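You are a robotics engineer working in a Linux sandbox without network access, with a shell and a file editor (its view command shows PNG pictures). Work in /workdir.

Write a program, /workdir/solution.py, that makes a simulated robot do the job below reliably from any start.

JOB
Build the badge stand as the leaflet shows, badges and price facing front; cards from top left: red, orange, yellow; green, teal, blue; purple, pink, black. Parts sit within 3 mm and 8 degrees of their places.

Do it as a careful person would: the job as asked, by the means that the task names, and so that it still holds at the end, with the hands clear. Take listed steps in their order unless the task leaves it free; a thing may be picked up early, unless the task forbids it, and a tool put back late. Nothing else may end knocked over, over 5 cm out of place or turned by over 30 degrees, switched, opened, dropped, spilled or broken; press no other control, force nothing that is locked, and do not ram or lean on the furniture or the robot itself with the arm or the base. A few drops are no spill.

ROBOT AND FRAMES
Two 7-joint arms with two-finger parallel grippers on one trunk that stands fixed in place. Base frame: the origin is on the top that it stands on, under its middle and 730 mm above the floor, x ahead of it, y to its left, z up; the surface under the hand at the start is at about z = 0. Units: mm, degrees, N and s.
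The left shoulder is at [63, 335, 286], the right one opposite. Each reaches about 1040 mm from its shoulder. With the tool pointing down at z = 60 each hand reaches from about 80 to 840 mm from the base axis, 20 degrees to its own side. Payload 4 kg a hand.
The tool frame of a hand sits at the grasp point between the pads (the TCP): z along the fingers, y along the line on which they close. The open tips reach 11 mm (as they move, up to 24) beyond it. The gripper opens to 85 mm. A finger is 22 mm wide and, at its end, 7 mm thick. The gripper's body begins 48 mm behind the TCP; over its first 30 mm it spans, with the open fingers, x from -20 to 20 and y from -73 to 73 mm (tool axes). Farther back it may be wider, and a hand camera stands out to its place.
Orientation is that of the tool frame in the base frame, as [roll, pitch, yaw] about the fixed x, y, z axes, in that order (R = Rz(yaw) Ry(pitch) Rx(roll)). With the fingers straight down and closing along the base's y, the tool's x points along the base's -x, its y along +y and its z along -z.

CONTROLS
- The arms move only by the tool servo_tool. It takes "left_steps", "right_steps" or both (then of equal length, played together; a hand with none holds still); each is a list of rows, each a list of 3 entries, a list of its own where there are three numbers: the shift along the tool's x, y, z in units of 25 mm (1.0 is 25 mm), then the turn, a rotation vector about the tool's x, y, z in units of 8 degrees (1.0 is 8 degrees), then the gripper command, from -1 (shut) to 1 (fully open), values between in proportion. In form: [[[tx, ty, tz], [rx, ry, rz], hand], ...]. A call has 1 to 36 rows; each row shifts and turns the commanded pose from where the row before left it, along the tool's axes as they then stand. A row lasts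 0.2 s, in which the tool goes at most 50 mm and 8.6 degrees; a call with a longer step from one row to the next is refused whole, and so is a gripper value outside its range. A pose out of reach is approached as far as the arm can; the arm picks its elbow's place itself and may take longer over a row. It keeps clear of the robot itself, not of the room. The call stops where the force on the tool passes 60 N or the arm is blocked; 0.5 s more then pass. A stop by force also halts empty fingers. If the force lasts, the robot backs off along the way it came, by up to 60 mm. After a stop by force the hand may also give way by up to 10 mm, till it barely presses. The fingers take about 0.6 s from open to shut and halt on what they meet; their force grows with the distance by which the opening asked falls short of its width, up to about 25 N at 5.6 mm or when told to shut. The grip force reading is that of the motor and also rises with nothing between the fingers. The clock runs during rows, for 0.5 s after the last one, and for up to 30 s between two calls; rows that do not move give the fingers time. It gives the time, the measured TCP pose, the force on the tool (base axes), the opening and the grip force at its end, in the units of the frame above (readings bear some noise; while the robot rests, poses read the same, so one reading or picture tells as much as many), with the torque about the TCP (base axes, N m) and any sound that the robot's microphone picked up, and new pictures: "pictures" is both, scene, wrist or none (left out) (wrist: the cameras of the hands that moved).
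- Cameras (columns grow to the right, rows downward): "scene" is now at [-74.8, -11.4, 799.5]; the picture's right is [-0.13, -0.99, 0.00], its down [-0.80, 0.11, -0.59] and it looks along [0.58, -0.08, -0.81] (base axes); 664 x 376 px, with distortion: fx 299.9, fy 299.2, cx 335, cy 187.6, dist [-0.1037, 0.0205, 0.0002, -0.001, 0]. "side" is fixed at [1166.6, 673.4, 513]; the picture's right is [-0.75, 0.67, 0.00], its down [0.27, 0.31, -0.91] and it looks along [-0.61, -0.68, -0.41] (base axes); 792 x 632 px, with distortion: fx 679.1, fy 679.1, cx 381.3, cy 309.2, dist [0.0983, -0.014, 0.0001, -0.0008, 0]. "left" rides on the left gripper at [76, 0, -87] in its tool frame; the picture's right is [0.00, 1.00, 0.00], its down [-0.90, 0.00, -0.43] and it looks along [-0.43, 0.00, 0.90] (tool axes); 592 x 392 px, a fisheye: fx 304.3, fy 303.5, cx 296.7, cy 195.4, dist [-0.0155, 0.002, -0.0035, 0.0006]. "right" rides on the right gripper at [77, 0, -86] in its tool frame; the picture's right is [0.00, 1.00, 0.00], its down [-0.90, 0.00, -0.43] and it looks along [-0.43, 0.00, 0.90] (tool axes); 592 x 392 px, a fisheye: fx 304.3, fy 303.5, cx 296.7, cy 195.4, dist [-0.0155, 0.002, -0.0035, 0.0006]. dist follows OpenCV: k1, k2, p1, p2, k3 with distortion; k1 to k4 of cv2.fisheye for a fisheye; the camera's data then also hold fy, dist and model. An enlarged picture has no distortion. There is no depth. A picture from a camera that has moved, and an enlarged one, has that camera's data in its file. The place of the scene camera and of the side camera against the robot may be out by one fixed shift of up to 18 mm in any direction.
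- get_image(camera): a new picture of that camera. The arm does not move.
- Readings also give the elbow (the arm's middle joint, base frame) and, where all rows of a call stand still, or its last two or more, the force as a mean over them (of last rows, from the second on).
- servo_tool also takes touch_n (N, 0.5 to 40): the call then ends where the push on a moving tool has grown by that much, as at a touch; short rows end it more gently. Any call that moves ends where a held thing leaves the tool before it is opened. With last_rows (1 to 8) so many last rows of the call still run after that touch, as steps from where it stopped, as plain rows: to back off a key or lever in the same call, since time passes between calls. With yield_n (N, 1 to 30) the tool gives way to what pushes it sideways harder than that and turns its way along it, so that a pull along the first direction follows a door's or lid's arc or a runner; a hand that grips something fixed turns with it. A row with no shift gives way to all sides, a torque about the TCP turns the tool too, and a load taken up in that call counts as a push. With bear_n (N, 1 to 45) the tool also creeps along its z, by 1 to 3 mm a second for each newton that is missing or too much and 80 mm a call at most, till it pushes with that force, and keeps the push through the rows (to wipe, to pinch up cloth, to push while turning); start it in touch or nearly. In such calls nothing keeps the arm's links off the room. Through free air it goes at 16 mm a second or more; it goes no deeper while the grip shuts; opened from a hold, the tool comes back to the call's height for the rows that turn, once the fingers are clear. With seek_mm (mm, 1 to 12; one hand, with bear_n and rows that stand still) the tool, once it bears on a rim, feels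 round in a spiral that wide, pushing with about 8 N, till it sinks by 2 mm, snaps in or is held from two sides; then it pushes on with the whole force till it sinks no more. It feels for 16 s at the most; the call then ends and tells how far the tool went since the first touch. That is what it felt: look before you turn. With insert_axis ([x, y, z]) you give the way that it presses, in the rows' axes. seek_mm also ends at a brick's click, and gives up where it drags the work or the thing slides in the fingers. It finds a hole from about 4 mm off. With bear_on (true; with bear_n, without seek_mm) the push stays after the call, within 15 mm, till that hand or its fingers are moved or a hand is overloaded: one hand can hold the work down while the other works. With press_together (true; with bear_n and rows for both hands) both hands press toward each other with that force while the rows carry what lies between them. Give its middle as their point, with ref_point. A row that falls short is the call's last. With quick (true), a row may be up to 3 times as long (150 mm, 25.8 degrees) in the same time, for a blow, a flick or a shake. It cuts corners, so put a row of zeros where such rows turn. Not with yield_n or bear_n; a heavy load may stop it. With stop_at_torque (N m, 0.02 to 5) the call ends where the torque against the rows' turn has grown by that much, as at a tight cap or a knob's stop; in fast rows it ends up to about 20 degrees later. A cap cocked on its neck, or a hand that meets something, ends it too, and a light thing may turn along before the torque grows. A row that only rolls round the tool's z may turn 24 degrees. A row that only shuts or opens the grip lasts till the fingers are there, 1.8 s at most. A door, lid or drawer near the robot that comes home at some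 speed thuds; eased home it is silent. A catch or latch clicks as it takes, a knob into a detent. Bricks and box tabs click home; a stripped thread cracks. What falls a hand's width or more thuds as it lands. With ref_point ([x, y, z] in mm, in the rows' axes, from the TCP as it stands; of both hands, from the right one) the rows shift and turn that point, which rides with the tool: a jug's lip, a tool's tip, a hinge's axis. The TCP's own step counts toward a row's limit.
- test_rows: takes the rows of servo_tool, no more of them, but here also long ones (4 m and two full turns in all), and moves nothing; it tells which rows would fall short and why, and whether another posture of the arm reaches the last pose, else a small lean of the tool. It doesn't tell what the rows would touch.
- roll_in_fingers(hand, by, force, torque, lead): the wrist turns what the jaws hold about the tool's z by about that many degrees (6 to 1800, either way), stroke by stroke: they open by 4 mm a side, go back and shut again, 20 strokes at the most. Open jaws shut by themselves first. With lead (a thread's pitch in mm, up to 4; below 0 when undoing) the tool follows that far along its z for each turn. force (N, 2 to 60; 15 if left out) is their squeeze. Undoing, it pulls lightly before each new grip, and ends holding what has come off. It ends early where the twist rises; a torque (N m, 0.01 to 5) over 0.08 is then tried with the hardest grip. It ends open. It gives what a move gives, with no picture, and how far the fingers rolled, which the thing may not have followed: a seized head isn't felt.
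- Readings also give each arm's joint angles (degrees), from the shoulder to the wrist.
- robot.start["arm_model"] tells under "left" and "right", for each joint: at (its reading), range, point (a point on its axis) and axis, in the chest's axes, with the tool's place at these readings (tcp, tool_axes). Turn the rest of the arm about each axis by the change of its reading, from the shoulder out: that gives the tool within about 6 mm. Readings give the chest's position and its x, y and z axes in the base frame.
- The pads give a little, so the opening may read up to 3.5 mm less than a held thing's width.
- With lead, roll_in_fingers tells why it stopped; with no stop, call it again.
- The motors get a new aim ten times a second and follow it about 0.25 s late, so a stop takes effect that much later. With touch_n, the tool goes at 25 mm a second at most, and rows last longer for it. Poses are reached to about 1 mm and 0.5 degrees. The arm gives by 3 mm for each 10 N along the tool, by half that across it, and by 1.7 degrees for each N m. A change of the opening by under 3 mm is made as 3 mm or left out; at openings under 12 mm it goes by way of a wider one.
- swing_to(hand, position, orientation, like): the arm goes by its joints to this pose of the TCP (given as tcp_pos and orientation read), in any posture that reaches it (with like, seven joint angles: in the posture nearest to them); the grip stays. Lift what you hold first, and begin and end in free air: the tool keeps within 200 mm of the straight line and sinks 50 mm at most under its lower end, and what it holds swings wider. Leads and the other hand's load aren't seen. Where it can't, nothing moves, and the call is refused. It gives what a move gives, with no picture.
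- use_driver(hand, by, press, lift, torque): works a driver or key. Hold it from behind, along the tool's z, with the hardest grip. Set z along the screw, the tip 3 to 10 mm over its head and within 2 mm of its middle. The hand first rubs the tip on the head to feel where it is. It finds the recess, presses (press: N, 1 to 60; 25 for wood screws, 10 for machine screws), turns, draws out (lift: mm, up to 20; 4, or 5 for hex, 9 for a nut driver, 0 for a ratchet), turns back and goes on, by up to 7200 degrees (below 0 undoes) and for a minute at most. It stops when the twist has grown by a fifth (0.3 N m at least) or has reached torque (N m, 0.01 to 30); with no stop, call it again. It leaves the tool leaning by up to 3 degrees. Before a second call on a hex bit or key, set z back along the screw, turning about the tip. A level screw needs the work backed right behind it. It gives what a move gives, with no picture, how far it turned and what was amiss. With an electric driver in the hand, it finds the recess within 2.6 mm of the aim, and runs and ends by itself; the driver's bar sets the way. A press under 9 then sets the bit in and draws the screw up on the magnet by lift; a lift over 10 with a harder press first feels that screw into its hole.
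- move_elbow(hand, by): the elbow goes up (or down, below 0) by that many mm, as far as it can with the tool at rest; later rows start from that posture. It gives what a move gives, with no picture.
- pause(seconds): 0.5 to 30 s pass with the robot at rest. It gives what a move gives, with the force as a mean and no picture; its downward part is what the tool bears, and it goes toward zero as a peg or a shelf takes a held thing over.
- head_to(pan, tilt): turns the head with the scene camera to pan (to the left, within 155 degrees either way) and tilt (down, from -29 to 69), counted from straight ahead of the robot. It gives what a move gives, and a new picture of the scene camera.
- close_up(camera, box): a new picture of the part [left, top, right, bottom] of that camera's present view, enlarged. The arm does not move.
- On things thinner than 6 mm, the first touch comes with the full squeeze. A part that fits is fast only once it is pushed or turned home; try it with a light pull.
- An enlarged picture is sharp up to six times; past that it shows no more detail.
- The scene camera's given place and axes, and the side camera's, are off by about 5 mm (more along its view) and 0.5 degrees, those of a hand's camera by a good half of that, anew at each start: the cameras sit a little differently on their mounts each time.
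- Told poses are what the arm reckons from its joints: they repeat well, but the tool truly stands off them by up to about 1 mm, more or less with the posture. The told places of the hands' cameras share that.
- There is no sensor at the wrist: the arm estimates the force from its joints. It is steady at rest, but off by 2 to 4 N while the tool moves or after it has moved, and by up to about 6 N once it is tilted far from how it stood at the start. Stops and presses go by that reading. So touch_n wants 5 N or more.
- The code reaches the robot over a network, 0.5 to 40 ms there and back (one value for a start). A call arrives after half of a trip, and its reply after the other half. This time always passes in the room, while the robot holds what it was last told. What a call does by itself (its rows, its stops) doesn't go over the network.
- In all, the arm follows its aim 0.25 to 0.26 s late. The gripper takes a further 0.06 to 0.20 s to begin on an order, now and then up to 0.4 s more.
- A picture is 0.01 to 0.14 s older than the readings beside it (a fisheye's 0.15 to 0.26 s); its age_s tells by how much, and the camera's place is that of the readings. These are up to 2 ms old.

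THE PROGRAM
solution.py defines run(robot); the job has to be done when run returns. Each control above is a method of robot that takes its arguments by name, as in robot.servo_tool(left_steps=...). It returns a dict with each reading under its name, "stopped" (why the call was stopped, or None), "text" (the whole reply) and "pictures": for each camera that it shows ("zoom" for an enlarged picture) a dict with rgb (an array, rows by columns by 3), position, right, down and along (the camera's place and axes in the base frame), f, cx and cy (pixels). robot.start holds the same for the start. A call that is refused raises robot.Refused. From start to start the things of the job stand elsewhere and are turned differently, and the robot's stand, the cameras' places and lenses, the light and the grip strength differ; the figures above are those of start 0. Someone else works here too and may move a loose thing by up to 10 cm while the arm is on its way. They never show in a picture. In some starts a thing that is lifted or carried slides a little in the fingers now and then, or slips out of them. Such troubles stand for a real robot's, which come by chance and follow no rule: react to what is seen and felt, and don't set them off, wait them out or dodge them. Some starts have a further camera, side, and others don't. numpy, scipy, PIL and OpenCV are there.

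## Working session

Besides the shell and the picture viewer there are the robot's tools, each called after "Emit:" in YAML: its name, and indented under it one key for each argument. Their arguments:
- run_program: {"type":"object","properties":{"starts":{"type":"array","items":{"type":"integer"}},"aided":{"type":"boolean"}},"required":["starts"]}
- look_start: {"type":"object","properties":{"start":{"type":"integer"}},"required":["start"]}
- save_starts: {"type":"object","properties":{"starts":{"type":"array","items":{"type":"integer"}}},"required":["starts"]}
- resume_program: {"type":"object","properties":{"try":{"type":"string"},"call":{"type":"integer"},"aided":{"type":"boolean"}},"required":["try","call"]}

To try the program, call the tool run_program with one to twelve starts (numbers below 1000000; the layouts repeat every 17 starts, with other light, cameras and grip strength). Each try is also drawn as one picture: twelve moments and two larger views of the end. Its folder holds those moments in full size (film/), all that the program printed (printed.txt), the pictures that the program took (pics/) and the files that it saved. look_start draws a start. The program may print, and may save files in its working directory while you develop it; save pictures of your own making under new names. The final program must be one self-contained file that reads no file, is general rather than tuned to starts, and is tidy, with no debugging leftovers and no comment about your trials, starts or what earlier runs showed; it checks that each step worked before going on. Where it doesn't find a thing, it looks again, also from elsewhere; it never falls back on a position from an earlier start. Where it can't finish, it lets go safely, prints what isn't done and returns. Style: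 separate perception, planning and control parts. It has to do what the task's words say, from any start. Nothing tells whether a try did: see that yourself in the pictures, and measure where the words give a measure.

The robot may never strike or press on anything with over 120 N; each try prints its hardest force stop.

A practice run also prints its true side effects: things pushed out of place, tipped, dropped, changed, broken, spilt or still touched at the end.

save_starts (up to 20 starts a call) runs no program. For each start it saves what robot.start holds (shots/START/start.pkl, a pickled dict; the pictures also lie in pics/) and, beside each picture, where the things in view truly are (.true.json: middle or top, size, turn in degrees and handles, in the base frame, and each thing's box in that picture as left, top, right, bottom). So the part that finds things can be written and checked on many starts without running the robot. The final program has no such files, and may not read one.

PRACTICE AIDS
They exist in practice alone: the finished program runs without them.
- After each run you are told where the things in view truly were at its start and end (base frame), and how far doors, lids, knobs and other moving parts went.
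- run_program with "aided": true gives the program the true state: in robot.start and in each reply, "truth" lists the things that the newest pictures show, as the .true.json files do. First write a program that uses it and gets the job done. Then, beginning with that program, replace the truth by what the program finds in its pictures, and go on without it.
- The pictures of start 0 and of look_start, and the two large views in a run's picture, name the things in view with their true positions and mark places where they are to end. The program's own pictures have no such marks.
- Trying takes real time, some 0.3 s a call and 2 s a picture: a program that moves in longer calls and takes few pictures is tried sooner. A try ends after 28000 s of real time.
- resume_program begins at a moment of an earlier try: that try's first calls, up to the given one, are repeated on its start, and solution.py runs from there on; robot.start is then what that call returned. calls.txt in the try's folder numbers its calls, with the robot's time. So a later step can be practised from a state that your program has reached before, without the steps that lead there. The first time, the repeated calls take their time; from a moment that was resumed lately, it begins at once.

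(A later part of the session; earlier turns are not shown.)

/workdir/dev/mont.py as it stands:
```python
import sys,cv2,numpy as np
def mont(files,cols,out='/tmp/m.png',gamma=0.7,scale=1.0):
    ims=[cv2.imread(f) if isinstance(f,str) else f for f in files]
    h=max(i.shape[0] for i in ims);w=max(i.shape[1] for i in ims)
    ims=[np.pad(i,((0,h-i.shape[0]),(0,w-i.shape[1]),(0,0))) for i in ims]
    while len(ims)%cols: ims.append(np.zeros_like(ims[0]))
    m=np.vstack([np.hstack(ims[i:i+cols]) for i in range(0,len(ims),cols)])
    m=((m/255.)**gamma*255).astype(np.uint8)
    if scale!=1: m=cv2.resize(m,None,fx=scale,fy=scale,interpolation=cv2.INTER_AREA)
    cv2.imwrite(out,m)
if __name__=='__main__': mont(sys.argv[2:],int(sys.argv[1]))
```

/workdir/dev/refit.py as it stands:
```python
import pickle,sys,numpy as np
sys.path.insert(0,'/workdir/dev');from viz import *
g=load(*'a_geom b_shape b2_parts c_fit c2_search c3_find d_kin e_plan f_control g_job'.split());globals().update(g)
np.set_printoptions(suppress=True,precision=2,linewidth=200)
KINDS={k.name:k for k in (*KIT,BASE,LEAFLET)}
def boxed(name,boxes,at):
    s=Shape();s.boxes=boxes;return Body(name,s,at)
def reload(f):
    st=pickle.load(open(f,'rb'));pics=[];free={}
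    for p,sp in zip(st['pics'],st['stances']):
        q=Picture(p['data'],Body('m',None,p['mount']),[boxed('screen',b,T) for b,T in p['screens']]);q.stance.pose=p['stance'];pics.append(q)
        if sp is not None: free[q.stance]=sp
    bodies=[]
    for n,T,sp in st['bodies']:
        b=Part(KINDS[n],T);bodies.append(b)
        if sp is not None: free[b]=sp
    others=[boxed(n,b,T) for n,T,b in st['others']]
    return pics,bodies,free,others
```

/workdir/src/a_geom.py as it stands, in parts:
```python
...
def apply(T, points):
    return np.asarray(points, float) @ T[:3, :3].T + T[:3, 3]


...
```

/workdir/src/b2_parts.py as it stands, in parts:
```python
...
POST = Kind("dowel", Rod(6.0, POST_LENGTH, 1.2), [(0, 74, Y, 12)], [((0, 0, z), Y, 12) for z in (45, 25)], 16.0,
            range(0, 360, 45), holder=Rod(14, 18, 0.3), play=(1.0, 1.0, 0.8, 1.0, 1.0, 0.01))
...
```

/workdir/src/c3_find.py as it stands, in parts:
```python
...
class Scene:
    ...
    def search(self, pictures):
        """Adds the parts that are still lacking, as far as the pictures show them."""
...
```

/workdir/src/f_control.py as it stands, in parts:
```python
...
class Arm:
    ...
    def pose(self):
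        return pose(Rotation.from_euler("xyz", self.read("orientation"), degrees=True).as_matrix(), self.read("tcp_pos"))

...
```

```bash
cd /workdir && cat > dev/tr.sh <<'E'
#!/bin/bash
# tr.sh run from to
awk -v a="$2" -v b="$3" '{n=$1; gsub(/\[/,"",n); if (n+0>=a && n+0<=b) print}' /workdir/runs/$1/trace.txt | cut -c1-${4:-230}
E
chmod +x dev/tr.sh; grep -h "ELBOW\|SWING" runs/014_start18/trace.txt | head -8; grep -c "out of reach" runs/014*/trace.txt; grep -n "TROUBLE in \(pick\|install\)\|FOUND" runs/014*/trace.txt | sed 's/runs.014_start//; s/trace.txt:[0-9]*://' | cut -c1-200
```

```text
[2 t=5]   SWING left [-10.  16.  -1.  83.   0.  81. -81.] [ -9.  17.   0.  83.   0.  81. -81.]
[4 t=17]   SWING right [ -8.  16.   2.  83.  -1.  81. -80.] [ -9.  16.   0.  83.  -0.  81. -81.]
[29 t=62]   ELBOW left [ 18.  41. -19.  66.   6.  71.  57.] [27. 40.  0. 65. -7. 72. 65.]
[37 t=81]   ELBOW right [ 16.  45. -31.  61.  16.  73.  48.] [30. 42.  0. 61. -7. 73. 62.]
[69 t=167]   ELBOW left [ 34.  51. -18.  58.  14.  73. 130.] [ 42.  50.   0.  57.   0.  72. 138.]
[77 t=188]   ELBOW left [  4.  16.  19.  84.  -5.  81. -75.] [ -9.  16.   0.  83.  -0.  81. -81.]
runs/014_start17/trace.txt:2
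runs/014_start18/trace.txt:4
runs/014_start19/trace.txt:6
runs/014_start21/trace.txt:6
runs/014_start22/trace.txt:8
runs/014_start23/trace.txt:10
runs/014_start24/trace.txt:11
runs/014_start26/trace.txt:5
runs/014_start28/trace.txt:5
runs/014_start30/trace.txt:13
runs/014_start31/trace.txt:4
runs/014_start32/trace.txt:8
17/[145 t=299] TROUBLE in pick Mislaid the drilled rail is not where it was
17/[161 t=338]  FOUND drilled rail [ 563.92 -281.4    20.5 ] x [-1.    0.08 -0.  ] z [0.   0.02 1.  ] TRUE drilled rail [563.0, -281.0, 20.0] yaw 176.0 tilt 0 z [9.0, 31.0]
19/[52 t=146] TROUBLE in install Mislaid the cheek slipped out of the fingers
21/[132 t=284] TROUBLE in pick Mislaid the plain rail slipped out of the fingers
21/[149 t=326]  FOUND plain rail [ 574.21 -154.29   20.24] x [-1. -0.  0.] z [0. 0. 1.] TRUE plain rail [575.0, -156.0, 20.0] yaw -180.0 tilt 0 z [9.0, 31.0]
21/[206 t=413] TROUBLE in install Mislaid the drilled rail does not seem to sit right
21/[221 t=442]  FOUND drilled rail [515.42  16.4  115.5 ] x [0.01 1.   0.02] z [-0.12 -0.02  0.99] TRUE drilled rail [515.0, 15.0, 116.0] yaw 90.0 tilt 6 z [102.0, 131.0]
22/[149 t=312] TROUBLE in pick Mislaid the drilled rail is not where it was
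22/[166 t=353]  FOUND drilled rail [ 555.4  -262.72   20.33] x [1.   0.01 0.  ] z [-0.  0.  1.] TRUE drilled rail [556.0, -263.0, 20.0] yaw -180.0 tilt 0 z [9.0, 31.0]
22/[376 t=682] TROUBLE in pick Mislaid the dowel is not where it was
22/[390 t=707]  FOUND dowel [724.45 324.98  61.15] x [ 1. -0.  0.] z [-0. -0.  1.] TRUE dowel post [725.0, 325.0, 61.0] yaw 90.0 tilt 0 z [9.0, 113.0]
22/[394 t=717] TROUBLE in pick Mislaid the dowel is not where it was
22/[409 t=744]  FOUND dowel [724.42 324.87  61.16] x [ 1.   -0.    0.01] z [-0.01 -0.    1.  ] TRUE dowel post [725.0, 325.0, 61.0] yaw 90.0 tilt 0 z [9.0, 113.0]
22/[413 t=754] TROUBLE in pick Mislaid the dowel is not where it was
23/[102 t=239] TROUBLE in install Mislaid the plain rail slipped out of the fingers
23/[119 t=282]  FOUND plain rail [ 570.62 -263.38   20.85] x [-0.99  0.1   0.  ] z [0.   0.01 1.  ] TRUE plain rail [570.0, -264.0, 20.0] yaw 174.0 tilt 90 z [9.0, 31.0]
23/[215 t=452] TROUBLE in install Mislaid the plain rail did not go in
23/[264 t=573]  FOUND plain rail [ 720.89 -279.85   19.97] x [-1.    0.01  0.  ] z [ 0.   -0.02  1.  ] TRUE plain rail [720.0, -281.0, 20.0] yaw 180.0 tilt 90 z [9.0, 31.0]
23/[299 t=638] TROUBLE in pick Mislaid the plain rail is not where it was
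23/[347 t=760]  FOUND plain rail [ 720.88 -280.     20.08] x [-1.    0.01  0.  ] z [ 0.   -0.02  1.  ] TRUE plain rail [720.0, -281.0, 20.0] yaw 180.0 tilt 90 z [9.0, 31.0]
23/[355 t=777] TROUBLE in pick Mislaid the plain rail is not where it was
23/[370 t=808]  FOUND plain rail [ 720.52 -279.93   20.6 ] x [-1.    0.01  0.  ] z [ 0.   -0.02  1.  ] TRUE plain rail [720.0, -281.0, 20.0] yaw 180.0 tilt 90 z [9.0, 31.0]
23/[377 t=824] TROUBLE in pick Mislaid the plain rail is not where it was
23/[392 t=854]  FOUND plain rail [ 720.47 -280.04   20.53] x [-1.    0.01  0.  ] z [ 0. -0.  1.] TRUE plain rail [720.0, -281.0, 20.0] yaw 180.0 tilt 90 z [9.0, 31.0]
23/[406 t=884] TROUBLE in pick Mislaid the plain rail is not rightly between the fingers
23/[421 t=914]  FOUND plain rail [ 720.44 -279.15   20.47] x [-1.  0.  0.] z [0. 0. 1.] TRUE plain rail [720.0, -280.0, 20.0] yaw 180.0 tilt 90 z [9.0, 31.0]
23/[435 t=944] TROUBLE in pick Mislaid the plain rail is not rightly between the fingers
23/[450 t=974]  FOUND plain rail [ 720.18 -278.46   20.47] x [-1.  0.  0.] z [0. 0. 1.] TRUE plain rail [720.0, -280.0, 20.0] yaw 180.0 tilt 90 z [9.0, 31.0]
23/[466 t=1008] TROUBLE in pick Mislaid the plain rail is not rightly between the fingers
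23/[481 t=1038]  FOUND plain rail [ 721.6  -278.94   20.6 ] x [-1.  0.  0.] z [0. 0. 1.] TRUE plain rail [721.0, -280.0, 20.0] yaw 180.0 tilt 90 z [9.0, 31.0]
24/[138 t=284] TROUBLE in install Mislaid the cheek did not go in
24/[155 t=326]  FOUND cheek [ 559.74 -161.05   57.66] x [1. 0. 0.] z [-0. -0.  1.] TRUE stepped cheek [559.0, -161.0, 57.0] yaw -180.0 tilt 0 z [9.0, 104.0]
24/[562 t=942] TROUBLE in install Mislaid the price slate does not seem to sit right
26/[365 t=621] TROUBLE in pick Mislaid the dowel is not where it was
28/[265 t=457] TROUBLE in pick Mislaid the teal card is not where it was
28/[277 t=479]  FOUND teal card [511.17 221.95  44.24] x [ 0.  1. -0.] z [0.06 0.   1.  ] TRUE teal badge card [514.0, 220.0, 44.0] yaw 90.0 tilt 4 z [9.0, 79.0]
28/[339 t=589] TROUBLE in pick Mislaid the pink card is not where it was
28/[354 t=619]  FOUND pink card [560.88 321.84  43.95] x [ 0. -1.  0.] z [0.07 0.   1.  ] TRUE price slate [660.0, 320.0, 25.0] yaw 90.0 tilt 0 z [9.0, 41.0]
28/[375 t=651] TROUBLE in install Mislaid the pink card does not seem to sit right
28/[392 t=691]  FOUND pink card [603.43  15.71  88.24] x [-0.01  1.    0.  ] z [-0.1 -0.   1. ] TRUE plain rail [606.0, 16.0, 53.0] yaw 90.0 tilt 0 z [42.0, 64.0]
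28/[400 t=707] TROUBLE in pick Mislaid the pink card is in the fingers' way
28/[416 t=743]  FOUND pink card [603.18  15.7   87.46] x [-0.01  1.    0.  ] z [-0.13 -0.    0.99] TRUE plain rail [606.0, 15.0, 53.0] yaw 90.0 tilt 0 z [42.0, 64.0]
28/[423 t=756] TROUBLE in pick Mislaid the pink card is in the fingers' way
28/[439 t=792]  FOUND pink card [603.4   15.38  87.24] x [-0.01  1.    0.  ] z [-0.14 -0.    0.99] TRUE plain rail [606.0, 15.0, 53.0] yaw 90.0 tilt 0 z [42.0, 64.0]
28/[447 t=808] TROUBLE in pick Mislaid the pink card is in the fingers' way
28/[463 t=844]  FOUND pink card [603.41  15.56  87.07] x [-0.01  1.   -0.  ] z [-0.14 -0.    0.99] TRUE plain rail [606.0, 15.0, 53.0] yaw 90.0 tilt 0 z [42.0, 64.0]
28/[471 t=859] TROUBLE in pick Mislaid the pink card is in the fingers' way
28/[487 t=895]  FOUND pink card [603.27  15.3   87.26] x [-0.  1.  0.] z [-0.13 -0.01  0.99] TRUE plain rail [606.0, 15.0, 53.0] yaw 90.0 tilt 0 z [42.0, 64.0]
30/[311 t=561] TROUBLE in pick Mislaid the pink card is not where it was
30/[325 t=590]  FOUND pink card [560.85 320.01  44.09] x [0. 1. 0.] z [ 0.07 -0.    1.  ] TRUE price slate [660.0, 320.0, 25.0] yaw 90.0 tilt 0 z [9.0, 41.0]
30/[491 t=853] TROUBLE in install Mislaid the header did not go in
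30/[515 t=924]  FOUND header [ 596.13 -242.08   28.48] x [-1.  0. -0.] z [-0.  0.  1.] TRUE header sign [598.0, -241.0, 30.0] yaw 180.0 tilt 0 z [9.0, 51.0]
30/[593 t=1043] TROUBLE in install Mislaid the header did not go in
30/[610 t=1087]  FOUND header [ 600.86 -239.41   30.29] x [ 1.   -0.01 -0.  ] z [ 0.   -0.03  1.  ] TRUE header sign [602.0, -241.0, 30.0] yaw 179.0 tilt 0 z [9.0, 51.0]
30/[685 t=1200] TROUBLE in install Mislaid the header did not go in
30/[703 t=1245]  FOUND header [ 599.67 -239.29   30.48] x [ 1.   -0.01 -0.  ] z [ 0.   -0.04  1.  ] TRUE header sign [601.0, -241.0, 30.0] yaw 180.0 tilt 0 z [9.0, 51.0]
30/[778 t=1360] TROUBLE in install Mislaid the header did not go in
30/[795 t=1403]  FOUND header [ 600.09 -239.51   30.49] x [ 1.   -0.01 -0.  ] z [ 0.   -0.05  1.  ] TRUE header sign [602.0, -241.0, 30.0] yaw 179.0 tilt 0 z [9.0, 51.0]
30/[876 t=1519] TROUBLE in install Mislaid the header did not go in
30/[893 t=1563]  FOUND header [ 601.63 -238.76   30.29] x [ 1.   -0.02 -0.  ] z [-0.   -0.04  1.  ] TRUE header sign [603.0, -240.0, 30.0] yaw 179.0 tilt 0 z [9.0, 51.0]
30/[968 t=1676] TROUBLE in install Mislaid the header did not go in
30/[985 t=1720]  FOUND header [ 600.57 -239.04   30.27] x [ 1.   -0.01 -0.  ] z [ 0.   -0.02  1.  ] TRUE header sign [602.0, -240.0, 30.0] yaw 179.0 tilt 0 z [9.0, 51.0]
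32/[297 t=540] TROUBLE in pick Mislaid the purple card is not where it was
32/[311 t=583]  FOUND purple card [511.61 218.65  43.63] x [-0.  1. -0.] z [0.09 0.   1.  ] TRUE purple badge card [514.0, 220.0, 44.0] yaw 90.0 tilt 4 z [9.0, 79.0]
32/[377 t=688] TROUBLE in pick Mislaid the dowel is not where it was
```

```bash
cd /workdir && grep "inspect" runs/014_start28/trace.txt; dev/tr.sh 014_start28 140 175; dev/tr.sh 014_start28 260 266;  dev/tr.sh 014_start28 335 340; dev/tr.sh 014_start30 305 311; dev/tr.sh 014_start32 290 297;dev/tr.sh 014_start32 374 377; dev/tr.sh 014_start26 362 365
```

```text
[40 t=121]    inspect card [558.97 219.77] 90 [0.98 0.39 0.39] 
[40 t=121]    inspect card [660.22 220.27] 90 [0.97 0.58 0.3 ] 
[40 t=121]    inspect card [559.68 319.94] -90 [1.02 0.79 0.98] 
[40 t=121]    inspect card [609.51 219.98] 90 [0.51 0.8  0.55] 
[40 t=121]    inspect card [609.39 320.02] 90 [0.25 0.25 0.28] 
[40 t=121]    inspect card [458.59 219.38] 91 [0.61 0.45 0.8 ] 
[40 t=121]    inspect card [508.77 219.54] 91 [0.34 0.72 0.77] 
[40 t=121]    inspect card [509.79 319.86] 90 [0.4  0.57 0.96] 
[42 t=124]    inspect card [460.3 319.3] 90 [1.33 1.14 0.43] 
[44 t=127]    inspect price slate [659.39 319.52] 90 None 
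[46 t=129]    inspect price slate [659.81 319.7 ] 90 None 
[48 t=132]    inspect price slate [659.   320.02] 90 [0.22 0.23 0.24] 
[140 t=284]   fit31 drille s=0.77/234 x=0.84 z=0.77 d=[-0.05 -0.9   0.51 -0.62  0.09  0.01] st=[-0.22  0.27 -0.03]
[145 t=289]   fit32 drille s=0.75/195 x=0.81 z=0.74 d=[-0.54 -0.81 -0.06 -0.36  0.01  0.07] st=[-0.6   0.22 -0.01]
[147 t=295]   held w 21.9 f 21.1 J [ 15.  45.   3.  88.  -3.  47. -10.]
[150 t=300]   fit33 drille s=0.71/218 x=0.72 z=0.71 d=[-2.16 -0.98 -1.21  0.31  0.23  0.22] | cheek s=0.72/28 x=0.74 z=0.59 | cheek s=0.71/68 x=0.69 z=0.72 st=[ 0.79 -0.26  0.03]
[150 t=300]   fit34 drille s=0.71/217 x=0.73 z=0.71 d=[-2.17 -0.96  2.72  0.38  0.23  0.22] | cheek s=0.72/28 x=0.74 z=0.59 | cheek s=0.70/68 x=0.68 z=0.71 st=[ 0.79 -0.28  0.06]
[150 t=300]   fit35 drille s=0.71/217 x=0.72 z=0.71 d=[-2.14 -0.96  8.65  0.38  0.22  0.22] | cheek s=0.71/28 x=0.74 z=0.58 | cheek s=0.70/68 x=0.68 z=0.71 st=[ 0.8  -0.3   0.11]
[150 t=300]    err True [-1.69  0.53 11.03  0.38 -0.26  0.13]
[153 t=303]   fit36 drille s=0.71/217 x=0.71 z=0.71 d=[ 0.1  -0.01 -0.13  0.02  0.03 -0.04] | cheek s=0.68/19 x=0.70 z=0.62 | cheek s=0.70/64 x=0.69 z=0.70 st=[ 0.71 -0.24  0.  ]
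[153 t=303]   fit37 drille s=0.71/217 x=0.71 z=0.71 d=[ 0.08  0.02  3.75  0.09  0.01 -0.04] | cheek s=0.68/19 x=0.70 z=0.62 | cheek s=0.70/64 x=0.68 z=0.70 st=[ 0.72 -0.28  0.05]
[153 t=303]   fit38 drille s=0.71/217 x=0.71 z=0.71 d=[ 0.05  0.02  9.66  0.09 -0.01 -0.05] | cheek s=0.69/19 x=0.70 z=0.62 | cheek s=0.69/64 x=0.68 z=0.69 st=[ 0.73 -0.29  0.08]
[153 t=303]    err True [-0.64  0.32  3.66  0.17  0.02  0.05]
[155 t=308]   call right stop: stopped in row 7 (right hand): the force on the tool changed pos [513.9  16.5 134.7] F [ 0.5 -0.7  2.2] w 21.9
[156 t=309]   pressed 0 True [ 0.38  0.02 -7.13  0.17  0.22  0.05] F [-0.6 -1.   8.1]
[161 t=314]   fit39 drille s=0.72/275 x=0.61 z=0.72 d=[-0.83 -0.18  2.22  0.2   0.08  0.05] | cheek s=0.64/59 x=0.68 z=0.54 | cheek s=0.66/62 x=0.55 z=0.69 st=[ 1.56 -0.27  0.08]
[161 t=314]    err True [-0.32  0.45 -9.02  0.2   0.04  0.51]
[161 t=314] DONE top rail [-0.32  0.45  1.98  0.2   0.04  0.51] TRUE drilled rail [514.0, 17.0, 118.0] yaw -90.0 tilt 0 z [107.0, 129.0]
[161 t=314] SEAT red card
[161 t=314]  pick left [558.97 219.77   9.24] tool [ 0.    0.   82.76] lean 0 w 1.5 open 16.5
[163 t=316]   fit40 red ca s=0.86/43 x=0.86 z=0.84 d=[ 0.8  -0.97  0.21 -0.08  0.   -0.4 ]
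[168 t=328]   held w 1.6 f 14.9 J [ 23.  39.  18.  89. -14.  54. -91.]
[171 t=332]   fit41 red ca s=0.79/60 x=0.80 z=0.64 d=[ 1.6  -0.75 -2.59  0.11 -0.35 -0.23] | drille s=0.69/225 x=0.11 z=0.71 st=[-1.04 -0.95 -0.56]
[171 t=332]    err True [ 1.57 -2.53  8.66 -0.31 -0.54 -0.  ]
[174 t=334]   fit42 red ca s=0.81/60 x=0.81 z=0.66 d=[ 0.02 -0.13  0.09 -0.    0.03 -0.07] | drille s=0.69/213 x=0.11 z=0.71 st=[-1.08 -0.9  -0.54]
[174 t=334]    err True [-0.04  0.24  3.53 -0.11  0.03  0.02]
[175 t=337]   pressed 0 False [-0.67 -1.02 -0.31 -0.22  0.32 -0.1 ] F [-0.5  0.4  4.2]
[261 t=449]   fit66 green  s=0.82/82 x=0.86 z=0.75 d=[-0.12 -0.19  1.19 -0.5  -0.13  0.09] | plain  s=0.79/173 x=0.69 z=0.80 st=[-0.81 -0.51  0.04]
[261 t=449]    err True [ 0.27 -0.1  -9.9   3.39 -0.05  0.01]
[261 t=449] DONE green card [ 0.27 -0.02  1.1  -0.61 -0.05  0.01] TRUE green badge card [566.0, -47.0, 118.0] yaw 90.0 tilt 6 z [83.0, 153.0]
[261 t=449] SEAT teal card
[261 t=449]  pick left [508.77 219.54   9.41] tool [ 0.    0.   82.76] lean 0 w 1.5 open 16.5
[263 t=454]   fit67 teal c s=0.52/44 x=0.31 z=0.77 d=[ 1.01  0.31 -0.08  1.4   0.02 -0.45]
[265 t=457] TROUBLE in pick Mislaid the teal card is not where it was
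[265 t=457]  LOOKING for teal card [508.77 219.54   9.41] lost265
[335 t=578]   fit79 purple s=0.89/58 x=0.89 z=0.80 d=[ 0.86 -0.35 -0.36  0.26  0.18  0.07] | plain  s=0.84/92 x=0.72 z=0.84 st=[ 0.04 -0.1  -0.15]
[335 t=578]    err True [  0.3    0.19 -10.86   4.28   0.18  -0.12]
[335 t=578] DONE purple card [ 0.3   0.2   0.13  0.28  0.18 -0.12] TRUE purple badge card [611.0, -46.0, 88.0] yaw 90.0 tilt 6 z [53.0, 123.0]
[335 t=578] SEAT pink card
[335 t=578]  pick left [559.68 319.94   9.38] tool [ 0.    0.   82.76] lean 0 w 1.5 open 16.5
[337 t=586]   fit80 pink c s=0.33/32 x=0.45 z=0.25 d=[-0.4   0.22  0.06 -2.66  0.   -0.03]
[339 t=589] TROUBLE in pick Mislaid the pink card is not where it was
[339 t=589]  LOOKING for pink card [559.68 319.94   9.38] lost339
[307 t=550]   fit67 purple s=0.75/70 x=0.76 z=0.67 d=[-1.09  0.78  1.77  0.42  0.03  0.04] | plain  s=0.77/96 x=0.54 z=0.79 st=[-0.71 -0.19 -0.34]
[307 t=550]    err True [-1.    0.4  -8.8   4.43  0.02  0.05]
[307 t=550] DONE purple card [-1.    0.55  2.16  0.43  0.02  0.05] TRUE purple badge card [613.0, -48.0, 88.0] yaw 90.0 tilt 6 z [53.0, 123.0]
[307 t=550] SEAT pink card
[307 t=550]  pick left [558.97 319.66   9.27] tool [ 0.    0.   82.76] lean 0 w 1.5 open 16.5
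[309 t=558]   fit68 pink c s=0.36/39 x=0.43 z=0.30 d=[ 0.15  1.11 -0.02 -3.07  0.   -0.13]
[311 t=561] TROUBLE in pick Mislaid the pink card is not where it was
[311 t=561]  LOOKING for pink card [558.97 319.66   9.27] lost311
[293 t=533]   fit62 blue c s=0.78/54 x=0.74 z=0.81 d=[-0.18  0.43  0.24  0.92  0.02 -0.18] | plain  s=0.69/66 x=0.66 z=0.69 st=[ 0.14  0.   -0.15]
[293 t=533]    err True [ -0.37   0.27 -10.54   5.01   0.03  -0.05]
[293 t=533] DONE blue card [-0.37  0.31  0.44  1.01  0.03 -0.05] TRUE blue badge card [617.0, 77.0, 118.0] yaw 90.0 tilt 6 z [83.0, 153.0]
[293 t=533] SEAT purple card
[293 t=533]  pick left [507.1  217.71   8.55] tool [ 1.42 -0.   83.62] lean 5 w 1.5 open 16.5
[295 t=537]   fit63 purple s=0.46/45 x=0.25 z=0.70 d=[ 0.75 -1.13  0.22  1.66  0.04 -0.34]
[297 t=540] TROUBLE in pick Mislaid the purple card is not where it was
[297 t=540]  LOOKING for purple card [507.1  217.71   8.55] lost297
[375 t=685]   fit80 dowel s=0.59/38 x=0.63 z=0.36 d=[-0.39 -0.32 -0.06  0.02  0.16 -0.  ]
[377 t=688] TROUBLE in pick Mislaid the dowel is not where it was
[377 t=688]  LOOKING for dowel [774.95 323.88   9.23] lost377
[363 t=618]   fit83 dowel s=0.64/38 x=0.71 z=0.37 d=[ 0.    0.06  0.1  -0.15 -0.1   0.  ]
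[365 t=621] TROUBLE in pick Mislaid the dowel is not where it was
[365 t=621]  LOOKING for dowel [724.93 323.76   9.23] lost365
```

```bash
cd /workdir && python3 dev/mont.py 1 runs/014_start28/f036.jpg runs/014_start28/f039.jpg; grep SURVEY runs/014_start28/trace.txt | cut -c1-200; dev/tr.sh 014_start28 45 135 200| grep "DONE\|pressed"
```

```text
[48 t=132] SURVEY [array([ 3.2 , -0.5 ,  1.86,  0.27, -0.31,  0.23]), array([-2.15,  0.21,  0.71,  0.09, -0.1 , -0.25])] [569.35  15.23  28.92] header(594,-352,9,3) drilled rail(576,-211,8,0) plain ra
[63 t=161]   pressed 0 True [  0.28   0.14 -10.79   0.05   0.06  -0.04] F [1.8 1.  2.7]
[68 t=165] DONE left cheek [ 0.36  0.11  0.25  0.04  0.02 -0.05] TRUE stepped cheek [560.0, -83.0, 66.0] yaw 180.0 tilt 0 z [18.0, 113.0]
[82 t=192]   pressed 0 True [ -0.33   0.2  -11.03   0.25   0.31   0.16] F [-0.7 -0.2  0.5]
[87 t=197] DONE right cheek [-0.42  0.17 -0.13  0.03 -0.02  0.01] TRUE stepped cheek [560.0, 113.0, 66.0] yaw -180.0 tilt 0 z [18.0, 113.0]
[108 t=238]   pressed 0 True [  0.13   0.57 -11.23   0.12   0.09  -0.23] F [0.7 0.3 1.4]
[113 t=242] DONE low rail [ 0.29  0.29  0.01 -0.1  -0.09  0.03] TRUE plain rail [605.0, 15.0, 53.0] yaw 90.0 tilt 0 z [42.0, 64.0]
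[131 t=271]   pressed 0 True [ -0.    -0.09 -10.63   0.12  -0.01  -0.13] F [0.4 0.7 0.9]
```

View /tmp/m.png

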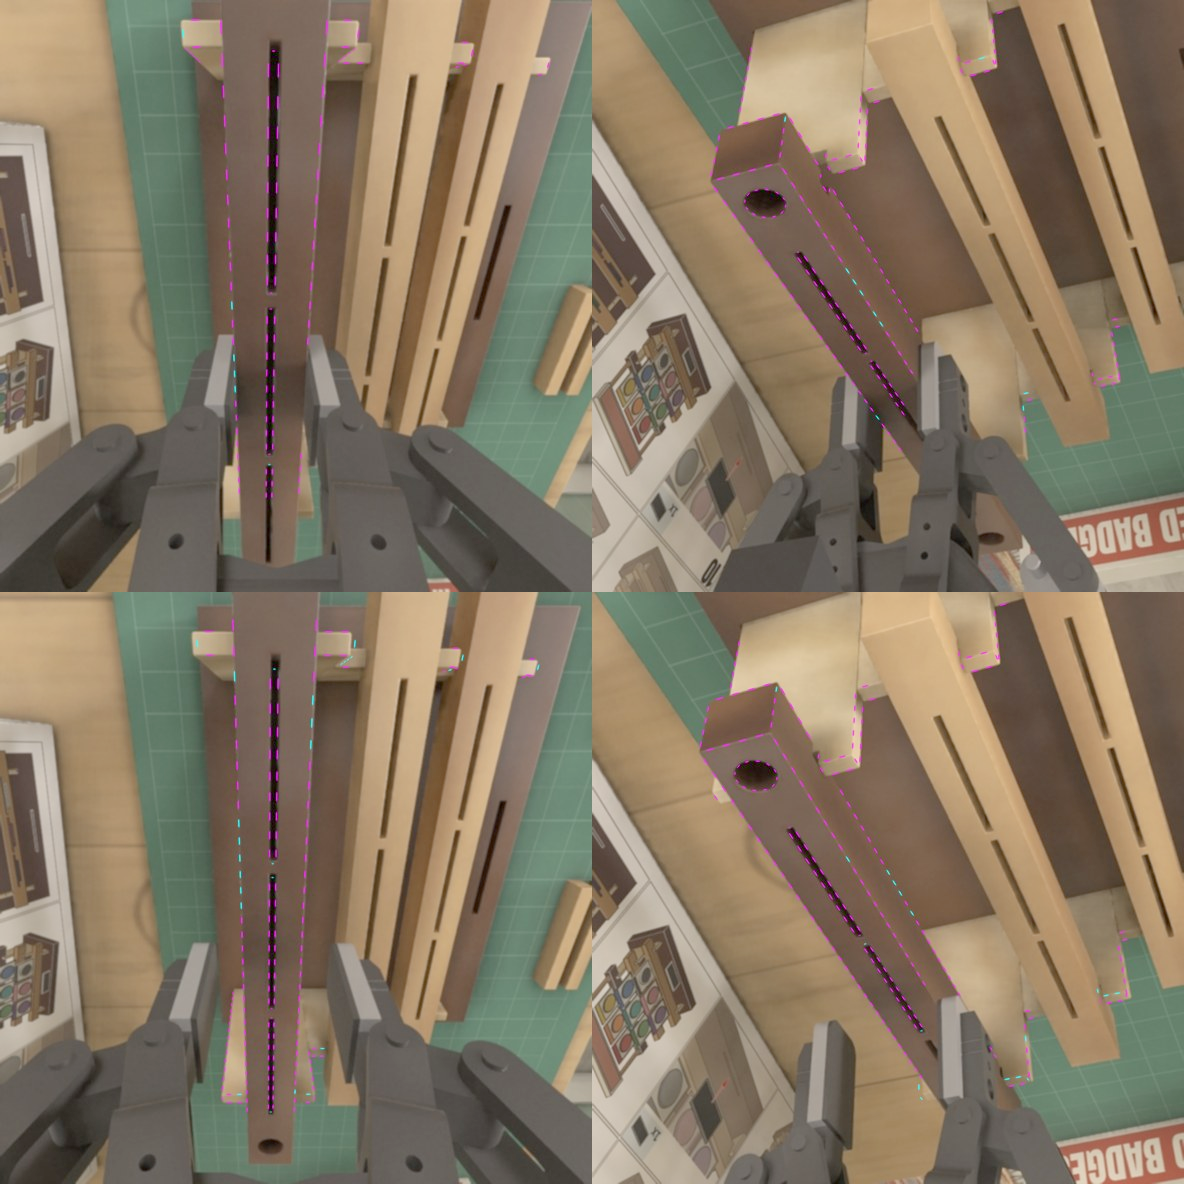

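```bash
cd /workdir && cat > dev/stat.py <<'E'
import sys,glob,re,collections
for f in sorted(glob.glob(f'/workdir/runs/{sys.argv[1]}_*/trace.txt')):
    out=[];seat=None
    for l in open(f):
        if ' SEAT ' in l: seat=l.split('SEAT ')[1].strip();out.append([seat,''])
        m=re.search(r'pressed (\d) (\w+) \[\s*(\S+)\s+(\S+)\s+(\S+)',l)
        if m: out[-1][1]+=('+' if m[2]=='True' else f'({float(m[5]):.0f})')
        if 'err False' in l: out[-1][1]+='?'
        if 'LOOKING' in l: out[-1][1]+='L'
    print(f.split('/')[-2],len(out),'; '.join(f'{a}:{b[:60]}' for a,b in out if b!='+'))
E
python3 dev/stat.py 014; dev/tr.sh 014_start30 420 470 250 | head -40
```

```text
014_start17 5 right cheek:(-0)+; top rail:L
014_start18 18 
014_start19 1 left cheek:L
014_start21 18 right cheek:(-0)+; middle rail:L+; top rail:+L+; price slate:(-3)+
014_start22 15 top rail:L+; left dowel:LLL
014_start23 4 right cheek:(-0)+; low rail:L(-6)(-6)(-6)(-6)(-6)(-6)(-6)(-5)L+; middle rail:LLLLLL
014_start24 18 right cheek:(-1)(-1)(-0)(-1)(-0)(-1)(-0)(-0)L+; price slate:????+?L
014_start26 15 left cheek:(-0)+; right cheek:(-0)+; left dowel:L
014_start28 13 red card:(-0)+; teal card:L+; pink card:L+?LLLLL
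014_start30 17 pink card:L+; header:(-8)(0)(0)(0)(0)(0)(0)(0)L(1)(1)(1)(1)(1)(1)(1)(1)L(1)(1)(1)
014_start31 18 left cheek:(-0)+
014_start32 15 purple card:L+; left dowel:L
[422 t=752]   fit94 header s=0.87/188 x=0.84 z=0.87 d=[-0.42  1.06 -0.62 -0.34 -0.05 -0.18] st=[-0.51 -0.1  -0.19]
[424 t=757]   held w 22.1 f 28.0 J [ 18.  73.  29.  24. -32.  85. -96.]
[427 t=762]   fit95 header s=0.78/176 x=0.60 z=0.80 d=[-0.36  1.6  -0.04 -0.19  0.19 -0.15] | dowel s=0.83/16 x=0.83 z=0.50 | dowel s=0.82/25 x=0.82 z=0.50 st=[-0.46  0.19  0.19]
[427 t=762]    err True [-0.29  1.47 13.13  0.01  0.32  0.1 ]
[430 t=764]   fit96 header s=0.78/170 x=0.61 z=0.80 d=[-0.02 -0.15  0.38  0.01  0.    0.03] | dowel s=0.86/11 x=0.86 z=0.50 | dowel s=0.84/22 x=0.84 z=0.50 st=[-0.46  0.24  0.14]
[430 t=764]    err True [-0.58 -0.04  4.42 -0.08 -0.18  0.22]
[432 t=769]   call right stop: stopped in row 8 (right hand): the force on the tool changed pos [515.5  16.  245.8] F [ 0.2  0.9 -0.6] w 22.1
[433 t=771]   call right stop: stopped in row 7 (right hand): the force on the tool changed pos [515.5  14.8 245.1] F [ 0.7  1.3 -1.4] w 22.1
[433 t=771]   pressed 0 False [-0.35 -0.57 -8.38  0.02 -0.18 -0.17] F [ 0.7  1.3 -1.4]
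[436 t=772]   fit97 header s=0.77/172 x=0.59 z=0.80 d=[-1.34 -0.2   0.27 -0.02  3.69  0.  ] | dowel s=0.85/13 x=0.85 z=0.50 | dowel s=0.84/20 x=0.84 z=0.50 st=[-0.45  0.31  0.16]
[436 t=772]    err True [-1.67 -0.42  7.   -0.01  3.8   0.11]
[439 t=774]   fit98 header s=0.77/176 x=0.59 z=0.80 d=[ 0.02  0.12 -0.07 -0.01  0.01 -0.05] | dowel s=0.82/11 x=0.82 z=0.50 | dowel s=0.87/22 x=0.87 z=0.50 st=[-0.41  0.24  0.13]
[439 t=774]    err True [ 0.18  0.25  3.75 -0.01  0.31  0.16]
[440 t=780]   pressed 1 False [-0.09 -0.5   0.25 -0.21  0.01  0.13] F [-0.2  1.3  5.3]
[443 t=782]   fit99 header s=0.77/181 x=0.59 z=0.80 d=[ 0.06 -0.33 -0.11 -0.03  0.03  0.01] | dowel s=0.81/13 x=0.81 z=0.50 | dowel s=0.85/23 x=0.85 z=0.50 st=[-0.34  0.05  0.23]
[443 t=782]    err True [-0.02 -0.29  7.34 -0.04  0.33  0.03]
[446 t=784]   fit100 header s=0.77/175 x=0.61 z=0.79 d=[-0.01  0.43 -0.06 -0.05 -0.08 -0.07] | dowel s=0.85/11 x=0.85 z=0.50 | dowel s=0.84/22 x=0.84 z=0.50 st=[-0.45  0.19  0.1 ]
[446 t=784]    err True [-0.1   0.1   3.79 -0.19 -0.25 -0.  ]
[447 t=790]   pressed 2 False [-0.24 -0.25  0.08 -0.38 -0.05 -0.03] F [-0.5  1.3  4.6]
[450 t=792]   fit101 header s=0.76/180 x=0.57 z=0.78 d=[-0.18 -0.18  0.02  0.05  0.05  0.08] | dowel s=0.82/13 x=0.82 z=0.50 | dowel s=0.84/23 x=0.84 z=0.50 st=[-0.5   0.18  0.16]
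[450 t=792]    err True [-1.13 -0.3   7.12 -0.23 -0.2   0.06]
[453 t=793]   fit102 header s=0.77/178 x=0.59 z=0.80 d=[-0.03  0.02  0.12 -0.02  0.01 -0.01] | dowel s=0.85/11 x=0.85 z=0.50 | dowel s=0.86/22 x=0.86 z=0.50 st=[-0.57  0.27  0.15]
[453 t=793]    err True [-0.22 -0.47  4.35 -0.15 -0.19  0.1 ]
[454 t=799]   pressed 3 False [ 0.54 -0.47  0.44 -0.15  0.01  0.1 ] F [-0.4  0.5  4.6]
[457 t=801]   fit103 header s=0.77/177 x=0.59 z=0.80 d=[ 0.15 -0.09  0.24 -0.02  0.03 -0.02] | dowel s=0.84/13 x=0.84 z=0.50 | dowel s=0.85/24 x=0.85 z=0.50 st=[-0.48  0.12  0.17]
[457 t=801]    err True [ 0.38  0.06  7.28 -0.08  0.34  0.15]
[460 t=803]   fit104 header s=0.77/174 x=0.59 z=0.80 d=[ 0.13  0.19 -0.34 -0.01 -0.08 -0.02] | dowel s=0.87/11 x=0.87 z=0.50 | dowel s=0.83/22 x=0.83 z=0.50 st=[-0.42  0.24  0.1 ]
[460 t=803]    err True [-0.15  0.44  3.85 -0.09  0.26  0.14]
[461 t=808]   pressed 4 False [-0.21 -0.22  0.45 -0.29 -0.04 -0.29] F [1.2 0.8 4.6]
[464 t=810]   fit105 header s=0.76/173 x=0.58 z=0.78 d=[-0.14  0.04  0.05  0.01  0.06  0.03] | dowel s=0.86/13 x=0.86 z=0.50 | dowel s=0.87/23 x=0.87 z=0.50 st=[-0.52  0.15  0.12]
[464 t=810]    err True [-0.76 -0.61  7.21 -0.18 -0.18 -0.26]
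[467 t=812]   fit106 header s=0.77/178 x=0.59 z=0.80 d=[ 0.02 -0.09  0.03  0.01  0.03  0.04] | dowel s=0.85/12 x=0.85 z=0.50 | dowel s=0.88/22 x=0.88 z=0.50 st=[-0.53  0.25  0.11]
[467 t=812]    err True [-0.19  0.52  4.04 -0.17 -0.15 -0.22]
[470 t=814]   fit107 header s=0.77/179 x=0.58 z=0.80 d=[-0.09 -0.05  0.04  0.01  0.05  0.01] | dowel s=0.83/11 x=0.83 z=0.50 | dowel s=0.87/22 x=0.87 z=0.50 st=[-0.58  0.26  0.07]
[470 t=814]    err True [-0.4  -0.23  4.38 -0.15 -0.11 -0.21]
```

```bash
cd /workdir && dev/tr.sh 014_start30 372 421 250; python3 - <<'E'
import sys;sys.path.insert(0,'dev')
from refit import *
for f in (95,96,100,107):
    pics,bodies,free,others=reload(f'runs/014_start30/f{f:03d}.pkl')
    print(f,[ (b.name,b.pose[:3,3],apply(b.pose,(0,0,104)) if b.kind is POST else apply(b.pose,[(-114,0,0),(114,0,0)])) for b in bodies])
E
python3 dev/mont.py 1 runs/014_start30/f096.jpg runs/014_start30/f097.jpg
```

```text
[372 t=658]   fit85 dowel s=0.79/38 x=0.83 z=0.58 d=[-0.63 -0.11  0.16  0.08 -0.02  0.  ]
[377 t=668]   held w 12.0 f 29.0 J [ 2. 58.  7. 45. -6. 77.  2.]
[380 t=674]   fit86 dowel s=0.75/60 x=0.74 z=0.77 d=[ 0.36  0.33 -0.92 -0.02  0.02  0.  ] | drille s=0.55/194 x=0.63 z=0.55 st=[-0.41 -1.05 -0.5 ]
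[380 t=674]    err True [ 0.81 -0.62 11.35  0.04 -0.15  0.02]
[383 t=676]   fit87 dowel s=0.78/65 x=0.77 z=0.81 d=[ 0.48 -0.21 -0.24 -0.03 -0.06 -0.  ] | drille s=0.59/177 x=0.60 z=0.59 st=[-0.45 -0.79 -0.32]
[383 t=676]    err True [ 0.31 -0.03  3.61  0.05 -0.32  0.04]
[385 t=682]   pressed 0 True [ -0.09  -0.63 -16.78   0.15   0.18   0.04] F [ 0.2 -0.5  0.3]
[390 t=686]   fit88 dowel s=0.78/76 x=0.80 z=0.71 d=[-0.54 -0.05 -0.42 -1.44 -0.19 -0.  ] | drille s=0.61/157 x=0.58 z=0.63 st=[-0.5  -0.73  0.12]
[390 t=686]    err True [ -0.11   0.26 -16.8   -1.23  -0.3   -0.09]
[390 t=686] DONE left dowel [-0.11  0.26 -0.8  -1.23 -0.3  -0.09] TRUE dowel post [515.0, -99.0, 160.0] yaw 90.0 tilt 0 z [108.0, 212.0]
[390 t=686] SEAT right dowel
[390 t=686]  pick left [723.08 255.47   9.21] tool [ 0.   0.  98.5] lean 0 w 12 open 27.0
[392 t=690]   fit89 dowel s=0.73/38 x=0.77 z=0.56 d=[-0.77 -0.31  0.12  0.38  0.09  0.  ]
[398 t=709]   held w 12.0 f 28.8 J [ 8. 59.  6. 43. -6. 79. -4.]
[401 t=713]   fit90 dowel s=0.76/67 x=0.73 z=0.85 d=[ 0.56 -0.56 -0.87 -0.39 -0.06  0.  ] | drille s=0.61/102 x=0.65 z=0.61 st=[-1.99 -0.18 -0.28]
[401 t=713]    err True [ 0.37 -1.15 11.4   0.29  0.05  0.14]
[404 t=716]   fit91 dowel s=0.75/70 x=0.71 z=0.83 d=[ 0.29  0.28  0.11 -0.02 -0.03  0.  ] | drille s=0.59/88 x=0.64 z=0.58 st=[-1.78 -0.13  0.03]
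[404 t=716]    err True [-0.19  0.55  3.43  0.65  0.08  0.22]
[406 t=721]   pressed 0 True [  0.09   0.01 -15.78   0.15   0.18   0.22] F [-0.7 -1.2  2.7]
[411 t=726]   fit92 dowel s=0.74/76 x=0.74 z=0.73 d=[-0.25  0.51  0.01 -0.22 -0.16 -0.  ] | drille s=0.56/76 x=0.70 z=0.54 st=[-2.03 -0.28 -0.23]
[411 t=726]    err True [  0.     0.59 -15.79  -0.05  -0.13  -0.  ]
[411 t=726] DONE right dowel [ 0.    0.59  0.21 -0.05 -0.13 -0.  ] TRUE dowel post [514.0, 129.0, 160.0] yaw 90.0 tilt 0 z [108.0, 212.0]
[411 t=726] SEAT header
[411 t=726]  pick right [ 758.61 -142.93    9.32] tool [-1.42  0.   41.15] lean 5 w 22.0 open 37.0
[417 t=747]   fit93 header s=0.87/273 x=0.85 z=0.87 d=[-0.98 -0.19  0.23 -0.03  0.01 -0.01] st=[-0.68 -0.05 -0.35]
95 [('header', array([513.25,  15.45, 224.62]), array([[513.68, -98.55, 224.98],
       [512.82, 129.45, 224.27]])), ('dowel', array([513.14, -99.11, 107.55]), array([513.43, -99.15, 211.55])), ('dowel', array([512.07, 128.62, 107.37]), array([512.65, 128.55, 211.37]))]
96 [('header', array([513.23,  15.15, 215.49]), array([[513.34, -98.85, 215.23],
       [513.11, 129.15, 215.76]])), ('dowel', array([512.98, -99.03, 107.55]), array([513.06, -98.94, 211.55])), ('dowel', array([512.48, 128.85, 107.37]), array([513.18, 129.67, 211.36]))]
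100 [('header', array([514.1 ,  16.67, 215.29]), array([[513.39, -97.33, 215.07],
       [514.81, 130.66, 215.5 ]])), ('dowel', array([513.09, -99.02, 107.55]), array([513.09, -98.85, 211.55])), ('dowel', array([512.91, 129.69, 107.35]), array([514.58, 131.88, 211.32]))]
107 [('header', array([514.2 ,  17.02, 215.75]), array([[512.56, -96.97, 215.58],
       [515.84, 131.01, 215.92]])), ('dowel', array([512.78, -98.89, 107.55]), array([512.79, -98.62, 211.55])), ('dowel', array([513.22, 130.19, 107.34]), array([515.25, 133.21, 211.27]))]
```

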